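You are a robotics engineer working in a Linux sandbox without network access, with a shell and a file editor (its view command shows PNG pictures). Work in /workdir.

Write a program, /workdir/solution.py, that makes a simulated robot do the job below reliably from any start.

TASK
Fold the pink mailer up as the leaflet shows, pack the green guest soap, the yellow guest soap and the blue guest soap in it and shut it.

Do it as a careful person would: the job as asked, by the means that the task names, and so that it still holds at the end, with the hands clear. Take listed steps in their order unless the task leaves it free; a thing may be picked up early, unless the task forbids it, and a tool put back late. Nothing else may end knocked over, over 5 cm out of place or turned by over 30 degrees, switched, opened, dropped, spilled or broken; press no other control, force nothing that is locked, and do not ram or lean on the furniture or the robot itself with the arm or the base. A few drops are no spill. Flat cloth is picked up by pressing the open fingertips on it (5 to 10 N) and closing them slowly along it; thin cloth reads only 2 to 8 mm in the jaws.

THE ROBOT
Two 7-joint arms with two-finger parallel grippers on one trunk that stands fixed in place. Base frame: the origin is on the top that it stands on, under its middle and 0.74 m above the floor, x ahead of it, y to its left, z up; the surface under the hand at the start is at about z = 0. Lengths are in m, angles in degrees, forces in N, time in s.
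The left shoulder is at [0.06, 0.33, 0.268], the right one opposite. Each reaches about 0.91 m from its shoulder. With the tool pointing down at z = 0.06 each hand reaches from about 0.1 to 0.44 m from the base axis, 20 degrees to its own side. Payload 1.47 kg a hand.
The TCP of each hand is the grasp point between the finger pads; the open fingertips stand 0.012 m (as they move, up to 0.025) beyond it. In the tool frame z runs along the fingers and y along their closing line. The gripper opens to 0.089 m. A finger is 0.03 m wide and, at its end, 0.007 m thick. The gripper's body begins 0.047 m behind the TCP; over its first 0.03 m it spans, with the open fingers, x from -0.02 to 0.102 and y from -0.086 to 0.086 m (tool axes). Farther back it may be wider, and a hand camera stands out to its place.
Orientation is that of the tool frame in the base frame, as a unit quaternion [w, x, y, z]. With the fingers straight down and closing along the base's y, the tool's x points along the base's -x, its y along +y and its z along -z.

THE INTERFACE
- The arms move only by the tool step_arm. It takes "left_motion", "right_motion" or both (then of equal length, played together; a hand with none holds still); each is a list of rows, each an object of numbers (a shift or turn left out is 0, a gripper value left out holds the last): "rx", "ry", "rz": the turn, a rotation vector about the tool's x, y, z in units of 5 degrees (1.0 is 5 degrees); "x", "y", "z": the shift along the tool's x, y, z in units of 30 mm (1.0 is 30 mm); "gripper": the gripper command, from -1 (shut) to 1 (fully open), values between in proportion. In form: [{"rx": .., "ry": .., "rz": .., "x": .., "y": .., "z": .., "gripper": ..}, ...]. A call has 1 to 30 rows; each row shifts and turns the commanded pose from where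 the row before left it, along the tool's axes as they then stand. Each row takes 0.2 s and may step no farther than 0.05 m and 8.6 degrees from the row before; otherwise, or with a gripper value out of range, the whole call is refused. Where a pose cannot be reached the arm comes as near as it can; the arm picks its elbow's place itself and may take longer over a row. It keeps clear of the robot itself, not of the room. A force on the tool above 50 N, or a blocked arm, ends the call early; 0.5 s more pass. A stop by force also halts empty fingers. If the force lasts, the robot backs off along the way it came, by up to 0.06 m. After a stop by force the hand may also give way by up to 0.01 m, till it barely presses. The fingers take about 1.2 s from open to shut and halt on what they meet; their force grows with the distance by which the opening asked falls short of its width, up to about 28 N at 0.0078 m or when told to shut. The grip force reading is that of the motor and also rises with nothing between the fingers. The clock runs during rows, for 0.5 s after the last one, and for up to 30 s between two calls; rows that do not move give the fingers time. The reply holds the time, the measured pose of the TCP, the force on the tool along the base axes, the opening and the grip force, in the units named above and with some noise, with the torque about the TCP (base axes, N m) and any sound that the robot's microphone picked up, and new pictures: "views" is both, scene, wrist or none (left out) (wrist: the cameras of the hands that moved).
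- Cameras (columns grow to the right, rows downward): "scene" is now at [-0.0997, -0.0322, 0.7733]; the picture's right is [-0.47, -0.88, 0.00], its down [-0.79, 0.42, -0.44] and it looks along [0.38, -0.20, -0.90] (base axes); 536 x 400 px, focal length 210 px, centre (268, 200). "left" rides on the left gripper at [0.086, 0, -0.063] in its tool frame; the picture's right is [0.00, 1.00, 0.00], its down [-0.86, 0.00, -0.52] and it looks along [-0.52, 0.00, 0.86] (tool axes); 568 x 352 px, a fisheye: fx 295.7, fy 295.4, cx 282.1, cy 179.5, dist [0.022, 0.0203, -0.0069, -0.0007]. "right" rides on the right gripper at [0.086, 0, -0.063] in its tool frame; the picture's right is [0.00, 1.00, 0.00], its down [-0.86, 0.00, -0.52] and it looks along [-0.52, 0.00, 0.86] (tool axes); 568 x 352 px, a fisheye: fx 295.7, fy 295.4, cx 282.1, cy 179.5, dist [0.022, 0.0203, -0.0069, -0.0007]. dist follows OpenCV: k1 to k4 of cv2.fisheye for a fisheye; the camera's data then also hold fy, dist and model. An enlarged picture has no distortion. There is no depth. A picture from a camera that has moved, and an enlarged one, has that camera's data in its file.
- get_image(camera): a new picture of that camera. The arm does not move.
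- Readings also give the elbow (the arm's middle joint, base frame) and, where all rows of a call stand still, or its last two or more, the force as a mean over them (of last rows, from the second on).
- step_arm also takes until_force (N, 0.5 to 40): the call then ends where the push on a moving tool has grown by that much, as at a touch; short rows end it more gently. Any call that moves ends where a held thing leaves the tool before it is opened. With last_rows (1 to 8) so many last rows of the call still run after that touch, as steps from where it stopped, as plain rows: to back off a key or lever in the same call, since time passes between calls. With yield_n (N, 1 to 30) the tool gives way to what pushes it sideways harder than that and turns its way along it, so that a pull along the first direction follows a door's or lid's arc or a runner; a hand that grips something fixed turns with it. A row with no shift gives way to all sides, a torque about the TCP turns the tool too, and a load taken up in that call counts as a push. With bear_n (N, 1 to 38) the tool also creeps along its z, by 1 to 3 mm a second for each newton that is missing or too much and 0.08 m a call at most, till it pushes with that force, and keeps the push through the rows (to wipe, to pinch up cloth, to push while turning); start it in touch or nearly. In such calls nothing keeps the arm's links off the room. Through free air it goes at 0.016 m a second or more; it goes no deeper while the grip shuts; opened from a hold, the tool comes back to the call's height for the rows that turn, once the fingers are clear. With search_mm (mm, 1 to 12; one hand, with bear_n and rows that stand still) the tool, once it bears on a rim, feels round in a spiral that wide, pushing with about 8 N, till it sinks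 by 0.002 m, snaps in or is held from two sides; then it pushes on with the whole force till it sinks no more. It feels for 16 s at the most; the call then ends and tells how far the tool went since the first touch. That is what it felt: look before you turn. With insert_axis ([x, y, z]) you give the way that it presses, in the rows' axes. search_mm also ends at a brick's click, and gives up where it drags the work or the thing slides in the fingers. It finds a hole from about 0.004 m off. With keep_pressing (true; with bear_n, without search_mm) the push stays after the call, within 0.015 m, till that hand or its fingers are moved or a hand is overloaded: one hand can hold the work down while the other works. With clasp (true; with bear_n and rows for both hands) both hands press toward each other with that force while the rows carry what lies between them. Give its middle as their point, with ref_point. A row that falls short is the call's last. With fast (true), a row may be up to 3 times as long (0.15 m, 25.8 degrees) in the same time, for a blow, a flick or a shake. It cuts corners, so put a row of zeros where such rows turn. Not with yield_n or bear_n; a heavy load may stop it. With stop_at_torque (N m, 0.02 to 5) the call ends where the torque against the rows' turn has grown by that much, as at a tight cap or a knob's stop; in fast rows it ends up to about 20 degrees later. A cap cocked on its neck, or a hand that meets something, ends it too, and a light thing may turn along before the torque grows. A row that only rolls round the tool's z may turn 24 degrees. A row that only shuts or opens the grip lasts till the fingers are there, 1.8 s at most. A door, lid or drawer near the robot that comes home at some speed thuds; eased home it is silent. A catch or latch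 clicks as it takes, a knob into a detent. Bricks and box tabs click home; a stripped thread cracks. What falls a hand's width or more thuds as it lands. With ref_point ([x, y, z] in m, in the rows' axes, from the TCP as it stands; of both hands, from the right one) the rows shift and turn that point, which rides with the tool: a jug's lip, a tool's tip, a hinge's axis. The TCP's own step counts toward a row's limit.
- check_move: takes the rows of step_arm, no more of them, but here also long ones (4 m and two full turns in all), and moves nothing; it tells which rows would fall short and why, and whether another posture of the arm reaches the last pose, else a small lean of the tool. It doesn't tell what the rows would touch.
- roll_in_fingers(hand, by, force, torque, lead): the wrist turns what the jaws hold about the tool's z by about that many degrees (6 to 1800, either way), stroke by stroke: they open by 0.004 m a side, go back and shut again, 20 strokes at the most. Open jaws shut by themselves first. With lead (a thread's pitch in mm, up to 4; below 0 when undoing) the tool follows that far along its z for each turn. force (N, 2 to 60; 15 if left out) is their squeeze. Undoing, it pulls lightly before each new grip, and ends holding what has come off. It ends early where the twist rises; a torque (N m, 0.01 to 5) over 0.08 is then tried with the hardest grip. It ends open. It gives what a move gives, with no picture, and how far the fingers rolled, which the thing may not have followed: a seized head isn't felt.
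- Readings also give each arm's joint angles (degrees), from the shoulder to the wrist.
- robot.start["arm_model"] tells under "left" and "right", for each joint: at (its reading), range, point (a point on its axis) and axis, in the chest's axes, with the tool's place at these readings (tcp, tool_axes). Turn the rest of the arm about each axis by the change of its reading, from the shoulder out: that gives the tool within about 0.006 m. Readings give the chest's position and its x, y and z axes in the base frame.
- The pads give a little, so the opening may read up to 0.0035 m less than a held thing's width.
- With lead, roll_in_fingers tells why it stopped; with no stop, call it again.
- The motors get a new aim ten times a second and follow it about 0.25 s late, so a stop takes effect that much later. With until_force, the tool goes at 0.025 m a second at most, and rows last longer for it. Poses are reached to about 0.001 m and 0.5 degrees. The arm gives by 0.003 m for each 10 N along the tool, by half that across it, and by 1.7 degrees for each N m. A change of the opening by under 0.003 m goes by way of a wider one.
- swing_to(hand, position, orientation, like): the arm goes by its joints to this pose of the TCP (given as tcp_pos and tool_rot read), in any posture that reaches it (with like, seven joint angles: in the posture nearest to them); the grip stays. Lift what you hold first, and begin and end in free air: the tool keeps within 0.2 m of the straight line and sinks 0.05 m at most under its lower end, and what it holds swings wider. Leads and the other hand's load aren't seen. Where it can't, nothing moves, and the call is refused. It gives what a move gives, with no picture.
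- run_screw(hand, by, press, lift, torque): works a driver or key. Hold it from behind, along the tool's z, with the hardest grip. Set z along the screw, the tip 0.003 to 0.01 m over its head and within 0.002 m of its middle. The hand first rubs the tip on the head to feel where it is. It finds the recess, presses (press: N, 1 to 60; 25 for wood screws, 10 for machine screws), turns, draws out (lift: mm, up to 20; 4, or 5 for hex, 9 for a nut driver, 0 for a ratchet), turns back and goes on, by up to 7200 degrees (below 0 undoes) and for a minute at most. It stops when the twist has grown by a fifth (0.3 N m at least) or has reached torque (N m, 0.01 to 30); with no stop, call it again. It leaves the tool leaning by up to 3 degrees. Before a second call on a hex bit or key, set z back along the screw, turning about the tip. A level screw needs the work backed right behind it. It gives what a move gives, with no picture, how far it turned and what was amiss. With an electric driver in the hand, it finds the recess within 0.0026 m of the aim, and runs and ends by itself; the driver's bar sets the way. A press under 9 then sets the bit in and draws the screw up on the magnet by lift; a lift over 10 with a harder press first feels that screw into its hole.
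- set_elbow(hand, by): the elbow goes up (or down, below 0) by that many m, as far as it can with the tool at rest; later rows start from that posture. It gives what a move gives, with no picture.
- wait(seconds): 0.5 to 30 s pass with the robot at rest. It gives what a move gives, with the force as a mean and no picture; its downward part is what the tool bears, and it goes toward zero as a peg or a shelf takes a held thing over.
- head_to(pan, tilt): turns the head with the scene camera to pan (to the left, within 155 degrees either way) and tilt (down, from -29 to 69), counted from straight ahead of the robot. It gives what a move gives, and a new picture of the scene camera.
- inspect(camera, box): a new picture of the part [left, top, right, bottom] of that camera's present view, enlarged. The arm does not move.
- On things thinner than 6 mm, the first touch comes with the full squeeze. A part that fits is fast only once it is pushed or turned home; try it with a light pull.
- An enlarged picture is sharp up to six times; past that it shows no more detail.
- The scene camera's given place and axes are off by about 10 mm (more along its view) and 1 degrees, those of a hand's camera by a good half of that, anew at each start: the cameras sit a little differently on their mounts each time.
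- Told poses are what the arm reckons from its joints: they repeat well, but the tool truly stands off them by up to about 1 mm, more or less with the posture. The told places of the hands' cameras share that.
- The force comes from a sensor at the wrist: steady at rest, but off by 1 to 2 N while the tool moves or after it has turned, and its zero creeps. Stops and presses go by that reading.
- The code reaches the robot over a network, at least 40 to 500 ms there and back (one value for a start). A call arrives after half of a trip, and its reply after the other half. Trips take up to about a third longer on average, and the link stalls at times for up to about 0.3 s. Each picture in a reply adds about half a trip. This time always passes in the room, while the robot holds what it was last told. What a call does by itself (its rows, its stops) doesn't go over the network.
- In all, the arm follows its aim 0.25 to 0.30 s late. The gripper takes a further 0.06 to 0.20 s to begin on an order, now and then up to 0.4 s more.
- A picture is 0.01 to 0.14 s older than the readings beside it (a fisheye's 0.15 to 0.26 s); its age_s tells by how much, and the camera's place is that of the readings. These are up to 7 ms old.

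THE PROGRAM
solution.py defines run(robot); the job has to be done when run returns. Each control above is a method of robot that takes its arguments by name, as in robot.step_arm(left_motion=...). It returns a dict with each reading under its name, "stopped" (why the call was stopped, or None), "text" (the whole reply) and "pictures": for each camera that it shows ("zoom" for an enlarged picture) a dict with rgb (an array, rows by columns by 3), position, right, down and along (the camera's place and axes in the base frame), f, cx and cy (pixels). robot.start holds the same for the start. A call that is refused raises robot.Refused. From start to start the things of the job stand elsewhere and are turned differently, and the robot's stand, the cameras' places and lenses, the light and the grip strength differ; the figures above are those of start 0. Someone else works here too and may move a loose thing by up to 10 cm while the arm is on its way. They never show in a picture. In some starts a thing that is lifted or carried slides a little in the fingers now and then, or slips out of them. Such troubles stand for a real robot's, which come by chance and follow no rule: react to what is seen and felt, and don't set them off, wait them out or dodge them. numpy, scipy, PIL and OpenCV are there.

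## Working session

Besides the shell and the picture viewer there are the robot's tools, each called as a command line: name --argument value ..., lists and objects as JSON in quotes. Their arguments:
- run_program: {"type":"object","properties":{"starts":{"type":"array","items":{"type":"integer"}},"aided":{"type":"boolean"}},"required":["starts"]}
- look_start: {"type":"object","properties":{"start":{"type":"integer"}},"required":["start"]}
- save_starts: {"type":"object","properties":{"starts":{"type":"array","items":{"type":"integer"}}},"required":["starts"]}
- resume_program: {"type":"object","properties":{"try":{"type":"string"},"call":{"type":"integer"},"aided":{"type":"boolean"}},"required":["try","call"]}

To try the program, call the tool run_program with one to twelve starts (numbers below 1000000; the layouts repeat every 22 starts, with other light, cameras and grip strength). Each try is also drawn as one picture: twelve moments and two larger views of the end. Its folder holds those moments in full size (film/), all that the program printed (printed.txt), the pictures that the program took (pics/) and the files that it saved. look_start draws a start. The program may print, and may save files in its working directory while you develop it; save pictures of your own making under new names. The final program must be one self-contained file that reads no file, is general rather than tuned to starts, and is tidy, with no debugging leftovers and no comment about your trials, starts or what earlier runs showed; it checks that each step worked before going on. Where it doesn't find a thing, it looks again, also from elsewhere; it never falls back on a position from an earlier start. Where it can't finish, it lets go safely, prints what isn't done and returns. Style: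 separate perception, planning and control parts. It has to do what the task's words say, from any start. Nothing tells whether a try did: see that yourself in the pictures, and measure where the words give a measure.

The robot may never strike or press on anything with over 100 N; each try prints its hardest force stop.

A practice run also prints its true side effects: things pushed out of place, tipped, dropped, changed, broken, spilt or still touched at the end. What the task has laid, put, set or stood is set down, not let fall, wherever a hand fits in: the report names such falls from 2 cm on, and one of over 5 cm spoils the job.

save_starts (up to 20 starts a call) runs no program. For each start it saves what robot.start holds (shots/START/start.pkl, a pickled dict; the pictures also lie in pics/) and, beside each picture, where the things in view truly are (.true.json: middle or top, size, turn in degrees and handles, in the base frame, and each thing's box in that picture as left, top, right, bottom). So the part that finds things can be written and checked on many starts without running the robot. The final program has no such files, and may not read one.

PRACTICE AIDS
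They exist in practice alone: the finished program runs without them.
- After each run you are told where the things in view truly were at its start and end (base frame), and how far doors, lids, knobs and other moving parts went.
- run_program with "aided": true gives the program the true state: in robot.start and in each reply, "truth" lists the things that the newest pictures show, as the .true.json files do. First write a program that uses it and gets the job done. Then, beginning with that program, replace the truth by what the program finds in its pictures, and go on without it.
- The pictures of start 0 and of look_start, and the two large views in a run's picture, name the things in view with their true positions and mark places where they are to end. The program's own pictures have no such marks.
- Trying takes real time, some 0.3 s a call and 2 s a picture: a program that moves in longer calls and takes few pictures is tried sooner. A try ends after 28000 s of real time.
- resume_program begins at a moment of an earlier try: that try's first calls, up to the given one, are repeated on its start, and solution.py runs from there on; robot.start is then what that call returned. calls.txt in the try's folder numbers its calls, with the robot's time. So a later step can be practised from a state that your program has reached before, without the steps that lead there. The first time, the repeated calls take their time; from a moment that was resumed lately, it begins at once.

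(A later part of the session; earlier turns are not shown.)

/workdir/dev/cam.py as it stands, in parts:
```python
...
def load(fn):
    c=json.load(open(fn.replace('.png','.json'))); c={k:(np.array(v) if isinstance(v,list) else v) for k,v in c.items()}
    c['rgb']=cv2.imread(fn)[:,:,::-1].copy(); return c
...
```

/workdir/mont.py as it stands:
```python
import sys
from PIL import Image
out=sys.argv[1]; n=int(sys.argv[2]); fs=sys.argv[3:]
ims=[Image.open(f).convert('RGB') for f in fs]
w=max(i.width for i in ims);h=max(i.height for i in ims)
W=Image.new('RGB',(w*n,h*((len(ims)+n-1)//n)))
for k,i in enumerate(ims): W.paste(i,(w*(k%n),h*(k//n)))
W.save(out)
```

run_program --starts '[16]' --aided true

```text
start 16: the program ran to its end; ended at 102 s after 67 calls; force stops 0; side effects: none; picture: runs/017_start16/film.png
truly, at the start (base frame, m): pink mailer middle [0.143, -0.045, 0.002], turned -88.0 degrees; green guest soap middle [0.342, 0.171, 0.01], turned -135.0 degrees; pink mailer inside top [0.147, -0.045, 0.003], turned -88.0 degrees; yellow guest soap middle [0.182, 0.256, 0.01], turned 6.0 degrees; blue guest soap middle [0.217, -0.326, 0.01], turned 120.0 degrees; mailer leaflet middle [0.503, -0.093, 0.133], turned -92.0 degrees; coffee soap bar middle [0.378, 0.33, 0.029], turned -92.0 degrees; pink mailer right lid wing middle [0.303, -0.15, 0.002], turned to 0.0 degrees (shut 90.0, open 0.0); pink mailer left lid wing middle [0.294, 0.072, 0.002], turned to 0.0 degrees (shut 90.0, open 0.0); pink mailer right back ear middle [0.225, -0.164, 0.002], turned to 0.0 degrees (shut 90.0, open 0.0); pink mailer tuck flap middle [0.371, -0.036, 0.002], turned to -0.0 degrees (shut 90.0, open 0.0); pink mailer lid middle [0.298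, -0.039, 0.002], turned to -0.0 degrees (shut 90.0, open 0.0); pink mailer back wall middle [0.222, -0.042, 0.002], turned to -0.0 degrees (shut 90.0, open 0.0); pink mailer left back ear middle [0.215, 0.08, 0.002], turned to 0.0 degrees (shut 90.0, open 0.0); pink mailer right outer wall middle [0.149, -0.175, 0.002], turned to -0.0 degrees (shut 90.0, open 0.0); pink mailer right wall top middle [0.15, -0.205, 0.002], turned to 0.0 degrees (shut 90.0, open 0.0)
truly, at the end (base frame, m): pink mailer middle [0.154, -0.015, 0.002], turned -87.0 degrees; green guest soap middle [0.343, 0.174, 0.01], turned -135.0 degrees; pink mailer inside top [0.158, -0.015, 0.003], turned -87.0 degrees; yellow guest soap middle [0.182, 0.256, 0.01], turned 6.0 degrees; blue guest soap middle [0.217, -0.326, 0.01], turned 120.0 degrees; pink mailer lid middle [0.308, -0.008, 0.002], turned to 0.0 degrees (shut 90.0, open 0.0); pink mailer back wall middle [0.232, -0.011, 0.002], turned to -0.0 degrees (shut 90.0, open 0.0); pink mailer tuck flap middle [0.381, -0.004, 0.002], turned to 0.4 degrees (shut 90.0, open 0.0); pink mailer right lid wing middle [0.314, -0.119, 0.002], turned to 0.3 degrees (shut 90.0, open 0.0); pink mailer left lid wing middle [0.304, 0.103, 0.002], turned to 0.5 degrees (shut 90.0, open 0.0); pink mailer right back ear middle [0.236, -0.133, 0.002], turned to 0.3 degrees (shut 90.0, open 0.0); pink mailer left back ear middle [0.225, 0.111, 0.002], turned to 0.5 degrees (shut 90.0, open 0.0); pink mailer right outer wall middle [0.16, -0.145, 0.002], turned to 0.0 degrees (shut 90.0, open 0.0); pink mailer left outer wall middle [0.148, 0.115, 0.002], turned to 0.0 degrees (shut 90.0, open 0.0); pink mailer right wall top middle [0.161, -0.174, 0.002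], turned to 0.0 degrees (shut 90.0, open 0.0); mailer leaflet middle [0.503, -0.093, 0.133], turned -92.0 degrees
truly, parts that move: pink mailer right lid wing turns from 90 (shut) to 0 (open) degrees: 0 at the start, 0 to 0.3 on the way, 0.3 at the end; pink mailer left lid wing turns from 90 (shut) to 0 (open) degrees: 0 at the start, 0 to 0.5 on the way, 0.5 at the end; pink mailer right back ear turns from 90 (shut) to 0 (open) degrees: 0 at the start, 0 to 0.3 on the way, 0.3 at the end; pink mailer tuck flap turns from 90 (shut) to 0 (open) degrees: -0 at the start, -0 to 0.4 on the way, 0.4 at the end; pink mailer lid turns from 90 (shut) to 0 (open) degrees: -0 at the start, -0 to 0.1 on the way, 0 at the end; pink mailer back wall turns from 90 (shut) to 0 (open) degrees: -0 at the start, -0.1 to -0 on the way, -0 at the end; pink mailer left back ear turns from 90 (shut) to 0 (open) degrees: 0 at the start, 0 to 0.5 on the way, 0.5 at the end; pink mailer right outer wall turns from 90 (shut) to 0 (open) degrees: -0 at the start, -0 to -0 on the way, 0 at the end
   T  #1 ([0.143, -0.045, 0.002], -88.0, 0) 
0 2 8 90 0 0 [ 0.2 -0.7  3.5] [143. -15.]   T  #10 ([0.144, -0.033, 0.002], -87.0, 0) 
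0 -1 8 90 0 0 [-0.4 -4.1 10.2] [144.  -3.]   T  #17 ([0.145, -0.007, 0.002], -87.0, 0) 
0 -6 8 90 0 0 [-0.8  6.  14.6] [145. -37.]   T  #24 ([0.148, -0.029, 0.002], -87.0, 0) 
0 -1 1.5 90 0 0 [-0.4 -4.5 10.6] [148.   1.]   T  #31 ([0.149, -0.001, 0.002], -87.0, 0) 
0 -1 8 0 0 0 [0.1 2.5 6.3] [149. -31.]   T  #38 ([0.15, -0.02, 0.002], -88.0, 0) 
88.8 -2 8 0 0 0 [-0.1  2.8  6.4] [150. -50.]   T  #45 ([0.152, -0.038, 0.002], -89.0, 0) 
0 5 8 90 0 20 [ 0.2 -3.6  8.8] [152.  -8.]   T  #52 ([0.153, -0.018, 0.002], -88.0, 0) 
0 2 8 90 25 0 [-0.4  1.8  5.7] [153. -48.]   T  #59 ([0.154, -0.036, 0.002], -89.0, 0) 
0 8 8 90 25 25 [ 0.8 -2.3  5.9] [154.  -6.]   T  #66 ([0.154, -0.015, 0.002], -87.0, 0)
```

```bash
cd /workdir && ls && cat dev/ctl.py dev/dbg.py dev/p1.py dev/mk.sh dev/cam.py
```

```text
__pycache__
dev
mont.py
pics
runs
shots
solution.py
start0
import math
import numpy as np
import cv2
from scipy.spatial.transform import Rotation

LEFT, RIGHT = -1, 1
NAME = {LEFT: "left", RIGHT: "right"}
WIDE = 88.8

class Trouble(Exception):
    """A step did not work."""

def sin(a): return math.sin(math.radians(a))
def cos(a): return math.cos(math.radians(a))
def turn(rotvec_deg): return Rotation.from_rotvec(np.radians(rotvec_deg)).as_matrix()
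def spin(a): return np.array([[cos(a), -sin(a)], [sin(a), cos(a)]])
def wrap(a): return (a + 180) % 360 - 180
def from_quat(q): return Rotation.from_quat([q[1], q[2], q[3], q[0]]).as_matrix()

def finger_reach(gap):
    return float(np.interp(gap, [0, 20, 40, 60, 75, WIDE], [24.5, 25.3, 24.3, 21.2, 17.4, 12.3]))

def tool_axes(pose):
    az, lx, ly = pose[3:6]
    return turn([-ly, lx, 0]) @ np.array([[cos(az), sin(az), 0], [sin(az), -cos(az), 0], [0, 0, -1]])

def tcp_of(pose):
    R = tool_axes(pose)
    return pose[:3] - R[:, 2] * finger_reach(pose[6]), R

class Arm:
    def __init__(self, model, chest):
        self.at = np.array(model["at"]); self.range = np.array(model["range"])
        self.points = (np.array(model["point"]) + chest) * 1000
        self.axes = np.array(model["axis"]); self.axes /= np.linalg.norm(self.axes, axis=1)[:, None]
        self.tcp = (np.array(model["tcp"]) + chest) * 1000; self.tool = np.array(model["tool_axes"]).T
    def forward(self, q):
        R, t, points, axes = np.eye(3), np.zeros(3), [], []
        for point, axis, step in zip(self.points, self.axes, turn(self.axes * (q - self.at)[:, None])):
            points.append(R @ point + t); axes.append(R @ axis)
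            t = t + R @ (point - step @ point); R = R @ step
        return R @ self.tcp + t, R @ self.tool, np.array(points), np.array(axes)
    def posture(self, pose):
        goal, R = tcp_of(pose); sense = self.axes[0][2]
        bearing = math.degrees(math.atan2(*(goal - self.points[0])[1::-1]))
        q = np.array([sense * bearing, -35, 0, 140, 0, 75, np.clip(sense * (bearing - pose[3]), -170, 170)], float)
        for _ in range(100):
            at, tool, points, axes = self.forward(q)
            miss = np.r_[(goal - at) / 300, Rotation.from_matrix(R @ tool.T).as_rotvec()]
            J = np.vstack([np.cross(axes, at - points).T / 300, axes.T])
            inverse = J.T @ np.linalg.inv(J @ J.T + 1e-4 * np.eye(6))
            step = inverse @ miss - (np.eye(7) - inverse @ J)[2] * 0.3 * math.radians(q[2])
            size = np.abs(step).max()
            q = np.clip(q + np.degrees(step) * min(1, 0.2 / max(size, 1e-9)), self.range[:, 0] + 2, self.range[:, 1] - 2)
            if size < 1e-3: break
        return q, np.linalg.norm(miss) < 0.01

class Hands:
    def __init__(self, robot):
        self.robot, self.last = robot, robot.start
        chest = np.array(self.last["chest position"])
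        self.arm = {s: Arm(self.last["arm_model"][NAME[s]], chest) for s in NAME}
        self.aim = {s: self.measured(s) for s in NAME}
        self.heard = ""
    def call(self, name, **args):
        reply = getattr(self.robot, name)(**args)
        if "left_tcp_pos" in reply: self.last = reply
        self.heard += reply["text"]
        return reply
    def gap(self, s): return self.last[NAME[s] + "_grip_width"] * 1000
    def force(self, s): return np.array(self.last.get(NAME[s] + "_mean force", self.last[NAME[s] + "_wrist_force"]))
    def measured(self, s, gap=None):
        R = from_quat(self.last[NAME[s] + "_tool_rot"]); tail = -R[:, 2]
        gap = self.gap(s) if gap is None else gap
        tip = np.array(self.last[NAME[s] + "_tcp_pos"]) * 1000 - tail * finger_reach(gap)
        lean = tail[:2] / max(np.hypot(*tail[:2]), 1e-9) * math.degrees(math.acos(min(1, tail[2])))
        x = turn([lean[1], -lean[0], 0]) @ R[:, 0]
        joints = self.last[NAME[s] + "_joint angles"]
        about = math.degrees(math.atan2(*(tip - self.arm[s].points[0])[1::-1])) - s * joints[6]
        return np.r_[tip, about + wrap(math.degrees(math.atan2(x[1], x[0])) - about), lean, gap]
    def swing(self, s, pose):
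        pose = np.r_[pose[:6], self.aim[s][6]]
        tcp, R = tcp_of(pose); x, y, z, w = Rotation.from_matrix(R).as_quat()
        reply = self.call("swing_to", hand=NAME[s], position=(tcp / 1000).tolist(), orientation=[w, x, y, z], like=self.arm[s].posture(pose)[0].tolist())
        self.aim[s] = self.measured(s) if reply["stopped"] else pose
    def _row(self, s, pose):
        (p0, R0), (p1, R1) = tcp_of(self.aim[s]), tcp_of(pose)
        values = np.r_[R0.T @ (p1 - p0) / 30, np.degrees(Rotation.from_matrix(R0.T @ R1).as_rotvec()) / 5]
        row = dict(zip(("x", "y", "z", "rx", "ry", "rz"), values.tolist()))
        if pose[6] != self.aim[s][6]: row["gripper"] = float(np.clip(2 * pose[6] / WIDE - 1, -1, 1))
        self.aim[s] = pose
        return row
    def move(self, paths, pace=35, **options):
        paths = {s: np.vstack([self.aim[s], np.reshape(p, (-1, 7))]) for s, p in paths.items()}
        fine = {s: [] for s in paths}
        for i in range(1, max(map(len, paths.values()))):
            legs = {s: (p[min(i - 1, len(p) - 1)], p[min(i, len(p) - 1)]) for s, p in paths.items()}
            n = 1
            for a, b in legs.values():
                n = max(n, math.ceil(np.linalg.norm((b - a)[:3]) / pace), math.ceil(np.linalg.norm((b - a)[3:6]) / 7))
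            for s, (a, b) in legs.items():
                fine[s] += [np.r_[(a + (b - a) * k / n)[:6], b[6]] for k in range(1, n + 1)]
        for first in range(0, max(map(len, fine.values())), 30):
            rows = {NAME[s] + "_motion": [self._row(s, p) for p in fine[s][first:first + 30]] for s in fine}
            reply = self.call("step_arm", **rows, **options)
            short = "short by" in reply["text"] or "out of reach" in reply["text"]
            if reply["stopped"] or short:
                for s in fine: self.aim[s] = self.measured(s, self.aim[s][6])
                if short or "until_force" not in options: raise Trouble(reply["stopped"] or "a pose is out of reach")
                return True
        return False
    def wait(self, seconds=0.5): self.call("wait", seconds=seconds)

class Frame:
    def __init__(self, x, y, yaw): self.xy, self.yaw = np.array([x, y], float), yaw
    def point(self, X, Y, z=0): return np.r_[self.xy + spin(self.yaw) @ [X, Y], z]
    def local(self, p): return np.r_[spin(-self.yaw) @ (p[:2] - self.xy), p[2]]
    def pose(self, s, X, Y, z, az, out=0, back=0, gap=0, at=(0, 0, 0)):
        pose = np.r_[self.point(s * X, Y, z), self.yaw + 90 + s * (az - 90), spin(self.yaw) @ [s * out, back], gap]
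        pose[:3] -= tool_axes(pose) @ [at[0], s * at[1], at[2]]
        return pose
ARM_MODEL={'left': {'at': [35.08, -28.98, -16.81, 128.64, -8.18, 79.4, -158.2], 'range': [[-175.0, 175.0], [-116.0, 118.0], [-175.0, 175.0], [-3.0, 181.0], [-175.0, 175.0], [-95.0, 178.0], [-175.0, 175.0]], 'point': [[0.06, 0.33, 0.0], [0.06, 0.33, 0.0], [-0.0562, 0.4116, 0.2564], [-0.0115, 0.3987, 0.2807], [0.3183, 0.2788, 0.2931], [0.3183, 0.2788, 0.2931], [0.3889, 0.2505, 0.196]], 'axis': [[0.0, 0.0, -1.0], [0.5747, 0.8183, 0.0], [0.3965, -0.2784, -0.8748], [0.3431, 0.9288, -0.1401], [-0.9127, 0.3649, 0.1841], [0.3713, 0.9285, -0.0002], [0.0002, 0.0001, 1.0]], 'slides': [False, False, False, False, False, False, False], 'tcp': [0.3889, 0.2505, 0.0462], 'tool_axes': [[-1.0, 0.0, 0.0002], [0.0, 1.0, -0.0001], [-0.0002, -0.0001, -1.0]]}, 'right': {'at': [49.04, -19.2, -12.17, 121.69, -4.1, 77.13, -141.6], 'range': [[-175.0, 175.0], [-116.0, 118.0], [-175.0, 175.0], [-3.0, 181.0], [-175.0, 175.0], [-95.0, 178.0], [-175.0, 175.0]], 'point': [[0.06, -0.33, 0.0], [0.06, -0.33, 0.0], [-0.0032, -0.4028, 0.2767], [0.037, -0.3734, 0.2936], [0.3154, -0.1595, 0.2928], [0.3154, -0.1595, 0.2928], [0.375, -0.1122, 0.1958]], 'axis': [[0.0, 0.0, 1.0], [-0.7551, 0.6556, 0.0], [-0.2156, -0.2484, 0.9444], [-0.6077, 0.7912, 0.0693], [0.7637, 0.6061, -0.2226], [-0.6217, 0.7833, -0.0004], [0.0004, -0.0001, -1.0]], 'slides': [False, False, False, False, False, False, False], 'tcp': [0.375, -0.1123, 0.046], 'tool_axes': [[-1.0, -0.0007, -0.0004], [-0.0007, 1.0, -0.0001], [0.0004, -0.0001, -1.0]]}}
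class Dbg:
    def __init__(s,robot):
        s.r=robot; s.start=dict(robot.start); s.start.setdefault('arm_model',ARM_MODEL); s.Refused=robot.Refused; s.n=0; s.T={}
    def __getattr__(s,name):
        def f(**k):
            r=getattr(s.r,name)(**k); s.n+=1
            ex=[l for l in r['text'].split('\n') if not l.startswith(('t:','left_','right_','chest','head pan','stops so far','hardest','taken')) and 'joints allow' not in l and 'as much as was asked' not in l]
            if ex and name not in('head_to','inspect'): print('  #%d'%s.n,' | '.join(ex)[:240])
            return r
        return f
def tr(H,tag='',cams=('scene','left','right')):
    T={}
    for c in cams:
        r=H.call('get_image',camera=c); T.update({t['name']:t for t in r.get('truth',[])})
        if c=='scene': H.scam=r['pictures']['scene']
    ab=lambda n:''.join(w[0] for w in n[12:].split()).upper()
    m=T.get('pink mailer')
    print('   T',tag,'#%d'%H.robot.n,(m['centre'],m['yaw'],m['tilt']) if m else None,' '.join(sorted('%s=%.0f'%(ab(n),t['now']) for n,t in T.items() if abs(t.get('now',0))>1.5)))
    H.T=T
    return Frame(m['centre'][0]*1000,m['centre'][1]*1000,m['yaw']) if m else None
def show(H,B,tag=''):
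    print(tag,'#%d'%H.robot.n,' '.join('%s %s F%s g%.1f'%(NAME[s][0],np.round(B.local(H.measured(s)),1).tolist(),np.round(np.r_[spin(-B.yaw)@H.force(s)[:2],H.force(s)[2]],1).tolist(),H.gap(s)) for s in NAME).replace(', ',','))
def joints(H): print('   J',*[np.round(H.last[NAME[s]+'_joint angles']).astype(int).tolist() for s in NAME])
def zoom(H,p,size=450):
    if not hasattr(H,'scam'): H.scam=H.call('get_image',camera='scene')['pictures']['scene']
    c=H.scam; d=np.array(p)/1000-c['position']; z=d@c['along']; u=c['cx']+c['f']*(d@c['right'])/z; v=c['cy']+c['f']*(d@c['down'])/z; w=c['f']*size/z/2000
    return H.call('inspect',camera='scene',box=[int(max(0,u-w)),int(max(0,v-w*.75)),int(min(535,u+w)),int(min(399,v+w*.75))])
def run(robot):
    H=Hands(Dbg(robot))
    try: main(H)
    except Trouble as e:
        import traceback; print('TROUBLE',e,[f.lineno for f in traceback.extract_tb(e.__traceback__)]); joints(H)
    H.call('head_to',pan=150,tilt=-20)
O1,O2=0,270
def up(p,dz): return p+np.array([0,0,dz,0,0,0,0])
def mix(A,B,t): return Frame(*(A.xy+(B.xy-A.xy)*t),A.yaw+(B.yaw-A.yaw)*t)
def home(s,az): return np.array([230,-s*190,260,s*(az-90),0,0,0.])
def lid_lift(H,B,h):
    l=-h
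    H.swing(h,home(h,O2)); H.swing(l,home(l,O1)); joints(H)
    hold=lambda F,z=-2:F.pose(h,60,0,z,O2,gap=30)
    H.move({h:[hold(B,120),hold(B,12)],l:home(l,O1)}); H.move({h:hold(B)},pace=4); show(H,B,'hold'); joints(H)
    L=Frame(100,-h*70,-90)
    H.move({h:hold(L)},pace=10); show(H,L,'slid')
    L2=tr(H)
    tip=lambda F,Y,z,X=-40,out=0:F.pose(l,X,Y,z,O1,out=out,at=(0,6.5,0))
    H.move({l:[tip(L2,250,150),tip(L2,256,12)]}); H.move({l:tip(L2,256,-0.5)},pace=4); show(H,L2); joints(H)
    H.move({l:tip(L2,244,-0.5)},pace=1,until_force=3); show(H,L2,'touch')
    r=L2.local(H.measured(l))[1]-6.5-51.5-1.5
    H.move({l:tip(L2,51.5+r,-0.5)},pace=1); show(H,L2,'pre')
    for a0,a1 in ((0,10),(10,25),(25,50)):
        H.move({l:[tip(L2,51.5+(r-min(a,20)/20)*cos(a)+1.5*sin(a),1-1.5*cos(a)+(r-min(a,20)/20)*sin(a)) for a in np.linspace(a0,a1,7)[1:]]}); show(H,L2); tr(H,cams=('scene',))
    H.move({l:[tip(L2,51.5+210*cos(a),210*sin(a)) for a in (50,30)]}); tr(H,cams=('scene',))
    return L,L2
#!/bin/bash
# usage: mk.sh files... ; stdin is appended
cd /workdir; cat "$@" - > solution.py; python3 -m py_compile solution.py
import json, numpy as np, cv2
def load(fn):
    c=json.load(open(fn.replace('.png','.json'))); c={k:(np.array(v) if isinstance(v,list) else v) for k,v in c.items()}
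    c['rgb']=cv2.imread(fn)[:,:,::-1].copy(); return c
def project(c,P):
    d=np.asarray(P,float)-c['position']; x,y,z=d@c['right'],d@c['down'],d@c['along']
    if c.get('model')=='fisheye':
        r=np.hypot(x,y)+1e-12; th=np.arctan2(r,z); k=c['dist']; t2=th*th
        s=th*(1+t2*(k[0]+t2*(k[1]+t2*(k[2]+t2*k[3]))))/r
        s=np.where(th<1.4,s,1e3)
    else: s=1/np.maximum(z,1e-6)
    return np.stack([c['cx']+c['f']*x*s,c['cy']+c.get('fy',c['f'])*y*s],-1)
def ray(c,uv):
    uv=np.asarray(uv,float); x=(uv[...,0]-c['cx'])/c['f']; y=(uv[...,1]-c['cy'])/c.get('fy',c['f'])
    if c.get('model')=='fisheye':
        rd=np.hypot(x,y)+1e-12; th=rd.copy(); k=c['dist']
        for _ in range(8):
            t2=th*th; th=rd/(1+t2*(k[0]+t2*(k[1]+t2*(k[2]+t2*k[3]))))
        s=np.sin(th)/rd; x,y,z=x*s,y*s,np.cos(th)
    else: z=np.ones_like(x)
    d=x[...,None]*c['right']+y[...,None]*c['down']+z[...,None]*c['along']
    return d/np.linalg.norm(d,axis=-1,keepdims=True)
def onplane(c,uv,z):
    d=ray(c,uv); return c['position']+d*((z-c['position'][2])/d[...,2])[...,None]
def tri(obs):
    A=np.zeros((3,3));b=np.zeros(3)
    for c,uv in obs:
        d=ray(c,uv); M=np.eye(3)-np.outer(d,d); A+=M; b+=M@c['position']
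    return np.linalg.solve(A,b)
```

View /workdir/start0/pics/000_scene.png

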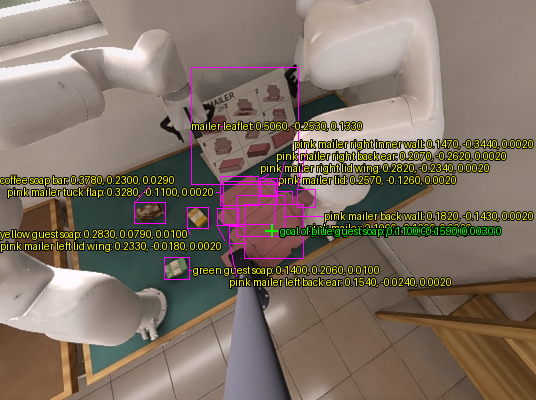

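```bash
cd /workdir && ls pics runs shots/0 shots/0/pics && python3 - <<'EOF'
import json,glob
for n in range(22):
    T={}
    for f in glob.glob(f'shots/{n}/pics/*.true.json'):
        d=json.load(open(f))
        d=d if isinstance(d,list) else d.get('things',d)
        for t in d: T[t['name']]=t
    s=''
    for k in ['pink mailer','mailer leaflet','green guest soap','yellow guest soap','blue guest soap','coffee soap bar']:
        t=T.get(k)
        s+=' | '+(k.split()[0][:3]+' %4d %4d %4d'%(t['centre'][0]*1000,t['centre'][1]*1000,t.get('yaw',0)) if t else k[:3]+'   -    -    - ')
    print('%2d'%n,s, [k for k in T if 'mailer' not in k and 'soap' not in k])
EOF
```

```text
pics:
m1.png
m2.png
m3.png

runs:
003_start8
004_start8
005_start17
006_start17
007_start17
008_start17
009_start17
010_start17
011_start17
012_start17
013_start17
014_start17
015_start16
016_start16
017_start16

shots/0:
pics
start.pkl

shots/0/pics:
000_left.json
000_left.png
000_left.true.json
000_right.json
000_right.png
000_right.true.json
000_scene.json
000_scene.png
000_scene.true.json
 0  | pin  106 -160  -77 | mai  506 -253  -82 | gre  140  206   92 | yel  283   79   18 | blu  159 -508  170 | cof  378  230  -92 []
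 1  | pin  142 -131  -84 | mai  519  -49  -94 | gre  297  123   48 | yel   17  218  141 | blu  250 -337 -127 | cof  378  280  -92 []
 2  | pin  126 -131  -96 | mai  496 -241 -100 | gre  252  125 -144 | yel  136  158  -82 | blu  264 -462   91 | cof  378  230  -92 []
 3  | pin  146  171   92 | mai   -    -    -  | gre  164 -280  -13 | yel  148 -144  175 | blu   97  501  -23 | cof   -    -    -  []
 4  | pin  107  146  -87 | mai  484  214  -82 | gre  260  403 -145 | yel  159  479  163 | blu  110 -174  -45 | cof   -    -    -  []
 5  | pin  141 -133   71 | mai   -    -    -  | gre   72 -490  -75 | yel  227 -483 -163 | blu  110  125  -66 | cof -128 -580   88 []
 6  | pin  114  103  -91 | mai  476  197  -96 | gre  219  372 -147 | yel  107  474 -109 | blu  333 -160  132 | cof  378  530  -92 []
 7  | pin  164 -118  110 | mai   -    -    -  | gre   57 -512  124 | yel  176 -514  -63 | blu    2  120  -82 | cof  -78 -530   88 []
 8  | pin  124   61  -96 | mai  491  -82  -93 | gre  289  354   83 | yel  207  347   97 | blu  171 -203   -1 | cof  378  430  -92 []
 9  | pin  110  151  -95 | mai  456   52 -100 | gre  214  475 -135 | yel   58  537  -12 | blu  220  -76 -143 | cof  378  530  -92 []
10  | pin  134 -137  -95 | mai  491 -228  -89 | gre  299  117 -168 | yel   96  170  -83 | blu  257 -416  -81 | cof  378  230  -92 []
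11  | pin  153 -144  -93 | mai  501 -133  -91 | gre  267   63  -88 | yel   94  178   68 | blu  196 -431 -133 | cof  378  230  -92 []
12  | pin  155  151  -59 | mai  511  195  -91 | gre  233  556 -136 | yel  130  664   79 | blu  348  -21  -76 | cof  378  630  -92 []
13  | pin  146 -118  -68 | mai  512 -210  -94 | gre  104  143   48 | yel  284  232  -72 | blu  224 -389  -42 | cof  378  230  -92 []
14  | pin  179 -127  109 | mai   -    -    -  | gre   94 -469   63 | yel  212 -416  -77 | blu   58  168  107 | cof -128 -480   88 []
15  | pin  145  -91  -69 | mai  482 -213 -104 | gre  244  174   36 | yel  104  168  -33 | blu  209 -464  -15 | cof  378  230  -92 []
16  | pin  143  -45  -88 | mai  503  -93  -92 | gre  342  171 -135 | yel  182  256    6 | blu  217 -326  120 | cof  378  330  -92 []
17  | pin  146   -9  -96 | mai  503   30  -81 | gre  308  194   11 | yel  191  273 -173 | blu  370 -271 -147 | cof  378  330  -92 []
18  | pin  125   64  -83 | mai  493  171  -97 | gre  159  512  -73 | yel   50  492 -137 | blu  275 -238  -85 | cof   -    -    -  []
19  | pin  211  -78  102 | mai   -    -    -  | gre  201 -417 -145 | yel  290 -405   84 | blu  225  336   30 | cof  -28 -480   88 []
20  | pin  134  133  -98 | mai  494  103  -91 | gre  178  525  -72 | yel  289  393  166 | blu  284 -109  164 | cof  378  530  -92 []
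21  | pin  133  114  -84 | mai  468  230  -79 | gre  255  354   51 | yel  125  482   91 | blu  272 -146  -18 | cof  378  530  -92 []
```

View /workdir/pics/m1.png

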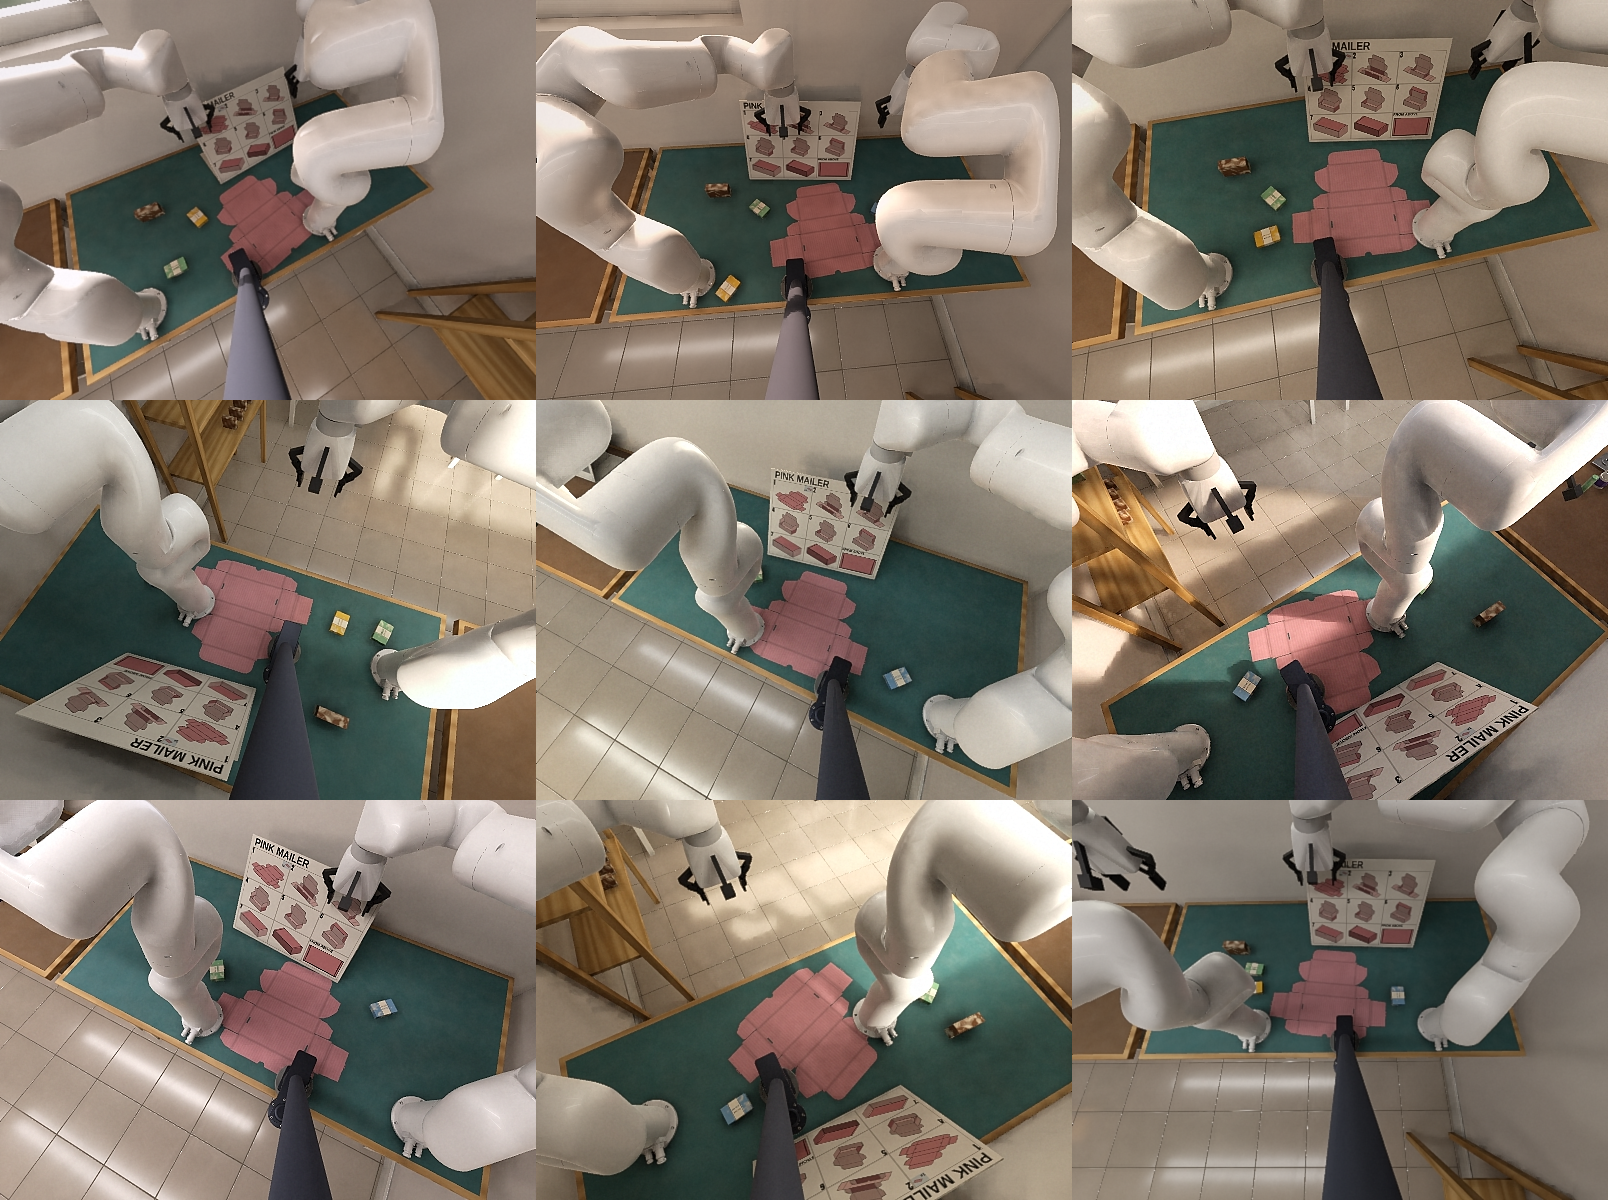

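```bash
cd /workdir && ls runs/003_start8/pics runs/004_start8/pics | head -80; cat shots/17/pics/000_scene.true.json | python3 -c "
import json,sys
d=json.load(sys.stdin)
d=d if isinstance(d,list) else d.get('things',d)
for t in d: print(t)"
```

```text
runs/003_start8/pics:
000_left.json
000_left.png
000_right.json
000_right.png
000_scene.json
000_scene.png
003_scene.json
003_scene.png
004_zoom.json
004_zoom.png
005_zoom.json
005_zoom.png
006_zoom.json
006_zoom.png
007_zoom.json
007_zoom.png
008_zoom.json
008_zoom.png
009_zoom.json
009_zoom.png

runs/004_start8/pics:
000_left.json
000_left.png
000_right.json
000_right.png
000_scene.json
000_scene.png
001_scene.json
001_scene.png
002_zoom.json
002_zoom.png
003_zoom.json
003_zoom.png
004_zoom.json
004_zoom.png
005_zoom.json
005_zoom.png
006_zoom.json
006_zoom.png
007_zoom.json
007_zoom.png
{'name': 'pink mailer', 'centre': [0.146, -0.009, 0.002], 'size': [0.206, 0.103, 0.003], 'yaw': -96.0, 'tilt': 0, 'foot_top_z': [0.0, 0.003], 'box': [237, 211, 295, 241]}
{'name': 'green guest soap', 'centre': [0.308, 0.194, 0.01], 'size': [0.07, 0.045, 0.02], 'yaw': 11.0, 'tilt': 0, 'foot_top_z': [0.0, 0.02], 'box': [205, 177, 220, 197]}
{'name': 'pink mailer inside', 'top': [0.15, -0.009, 0.003], 'size': [0.162, 0.076], 'yaw': -96.0}
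{'name': 'yellow guest soap', 'centre': [0.191, 0.273, 0.01], 'size': [0.07, 0.045, 0.02], 'yaw': -173.0, 'tilt': 0, 'foot_top_z': [0.0, 0.02], 'box': [182, 207, 196, 228]}
{'name': 'blue guest soap', 'centre': [0.37, -0.271, 0.01], 'size': [0.07, 0.045, 0.02], 'yaw': -147.0, 'tilt': 0, 'foot_top_z': [0.0, 0.02], 'box': [319, 158, 339, 178]}
{'name': 'coffee soap bar', 'centre': [0.378, 0.33, 0.029], 'size': [0.085, 0.029, 0.057], 'yaw': -92.0, 'tilt': 0, 'foot_top_z': [0.0, 0.057], 'box': [162, 164, 190, 177]}
{'name': 'mailer leaflet', 'centre': [0.503, 0.03, 0.133], 'size': [0.42, 0.193, 0.265], 'yaw': -81.0, 'tilt': 0, 'foot_top_z': [0.0, 0.265], 'box': [181, 76, 307, 173]}
{'name': 'pink mailer tuck flap', 'centre': [0.372, -0.033, 0.002], 'handles': [[0.387, -0.035, 0.002]], 'moves': 'turns', 'axis': [-0.11, -0.99, 0.0], 'pivot': [0.349, -0.031, 0.002], 'now': -0.0, 'shut_open': [90.0, 0.0], 'box': [248, 165, 291, 177]}
{'name': 'pink mailer right lid wing', 'centre': [0.289, -0.136, 0.002], 'handles': [[0.298, -0.154, 0.002]], 'moves': 'turns', 'axis': [-0.99, 0.11, 0.0], 'pivot': [0.288, -0.117, 0.002], 'now': 0.0, 'shut_open': [90.0, 0.0], 'box': [292, 179, 304, 200]}
{'name': 'pink mailer lid', 'centre': [0.3, -0.025, 0.002], 'moves': 'turns', 'axis': [-0.11, -0.99, 0.0], 'pivot': [0.25, -0.02, 0.002], 'now': -0.0, 'shut_open': [90.0, 0.0], 'box': [244, 175, 293, 200]}
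{'name': 'pink mailer right back ear', 'centre': [0.209, -0.139, 0.002], 'handles': [[0.204, -0.155, 0.002]], 'moves': 'turns', 'axis': [-0.99, 0.11, 0.0], 'pivot': [0.214, -0.117, 0.002], 'now': 0.0, 'shut_open': [90.0, 0.0], 'box': [294, 201, 307, 214]}
{'name': 'pink mailer back wall', 'centre': [0.224, -0.017, 0.002], 'moves': 'turns', 'axis': [-0.11, -0.99, 0.0], 'pivot': [0.197, -0.014, 0.002], 'now': -0.0, 'shut_open': [90.0, 0.0], 'box': [241, 198, 295, 214]}
{'name': 'pink mailer left lid wing', 'centre': [0.312, 0.085, 0.002], 'handles': [[0.325, 0.101, 0.002]], 'moves': 'turns', 'axis': [0.99, -0.11, 0.0], 'pivot': [0.308, 0.066, 0.002], 'now': 0.0, 'shut_open': [90.0, 0.0], 'box': [234, 177, 246, 197]}
{'name': 'pink mailer left back ear', 'centre': [0.235, 0.105, 0.002], 'handles': [[0.233, 0.122, 0.002]], 'moves': 'turns', 'axis': [0.99, -0.11, 0.0], 'pivot': [0.235, 0.082, 0.002], 'now': 0.0, 'shut_open': [90.0, 0.0], 'box': [228, 198, 242, 210]}
{'name': 'pink mailer left inner wall', 'centre': [0.166, 0.179, 0.002], 'handles': [[0.168, 0.197, 0.002]], 'moves': 'turns', 'axis': [0.99, -0.11, 0.0], 'pivot': [0.163, 0.153, 0.002], 'now': 0.0, 'shut_open': [90.0, 0.0], 'box': [206, 211, 224, 236]}
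{'name': 'pink mailer right outer wall', 'centre': [0.132, -0.138, 0.002], 'moves': 'turns', 'axis': [-0.99, 0.11, 0.0], 'pivot': [0.135, -0.112, 0.002], 'now': -0.0, 'shut_open': [90.0, 0.0], 'box': [295, 213, 310, 242]}
```

```bash
cd /workdir && python3 mont.py pics/leaf.png 3 runs/003_start8/pics/00[4-9]_zoom.png && python3 -c "
from PIL import Image
print(Image.open('/workdir/pics/leaf.png').size)"
```

```text
(1608, 800)
```

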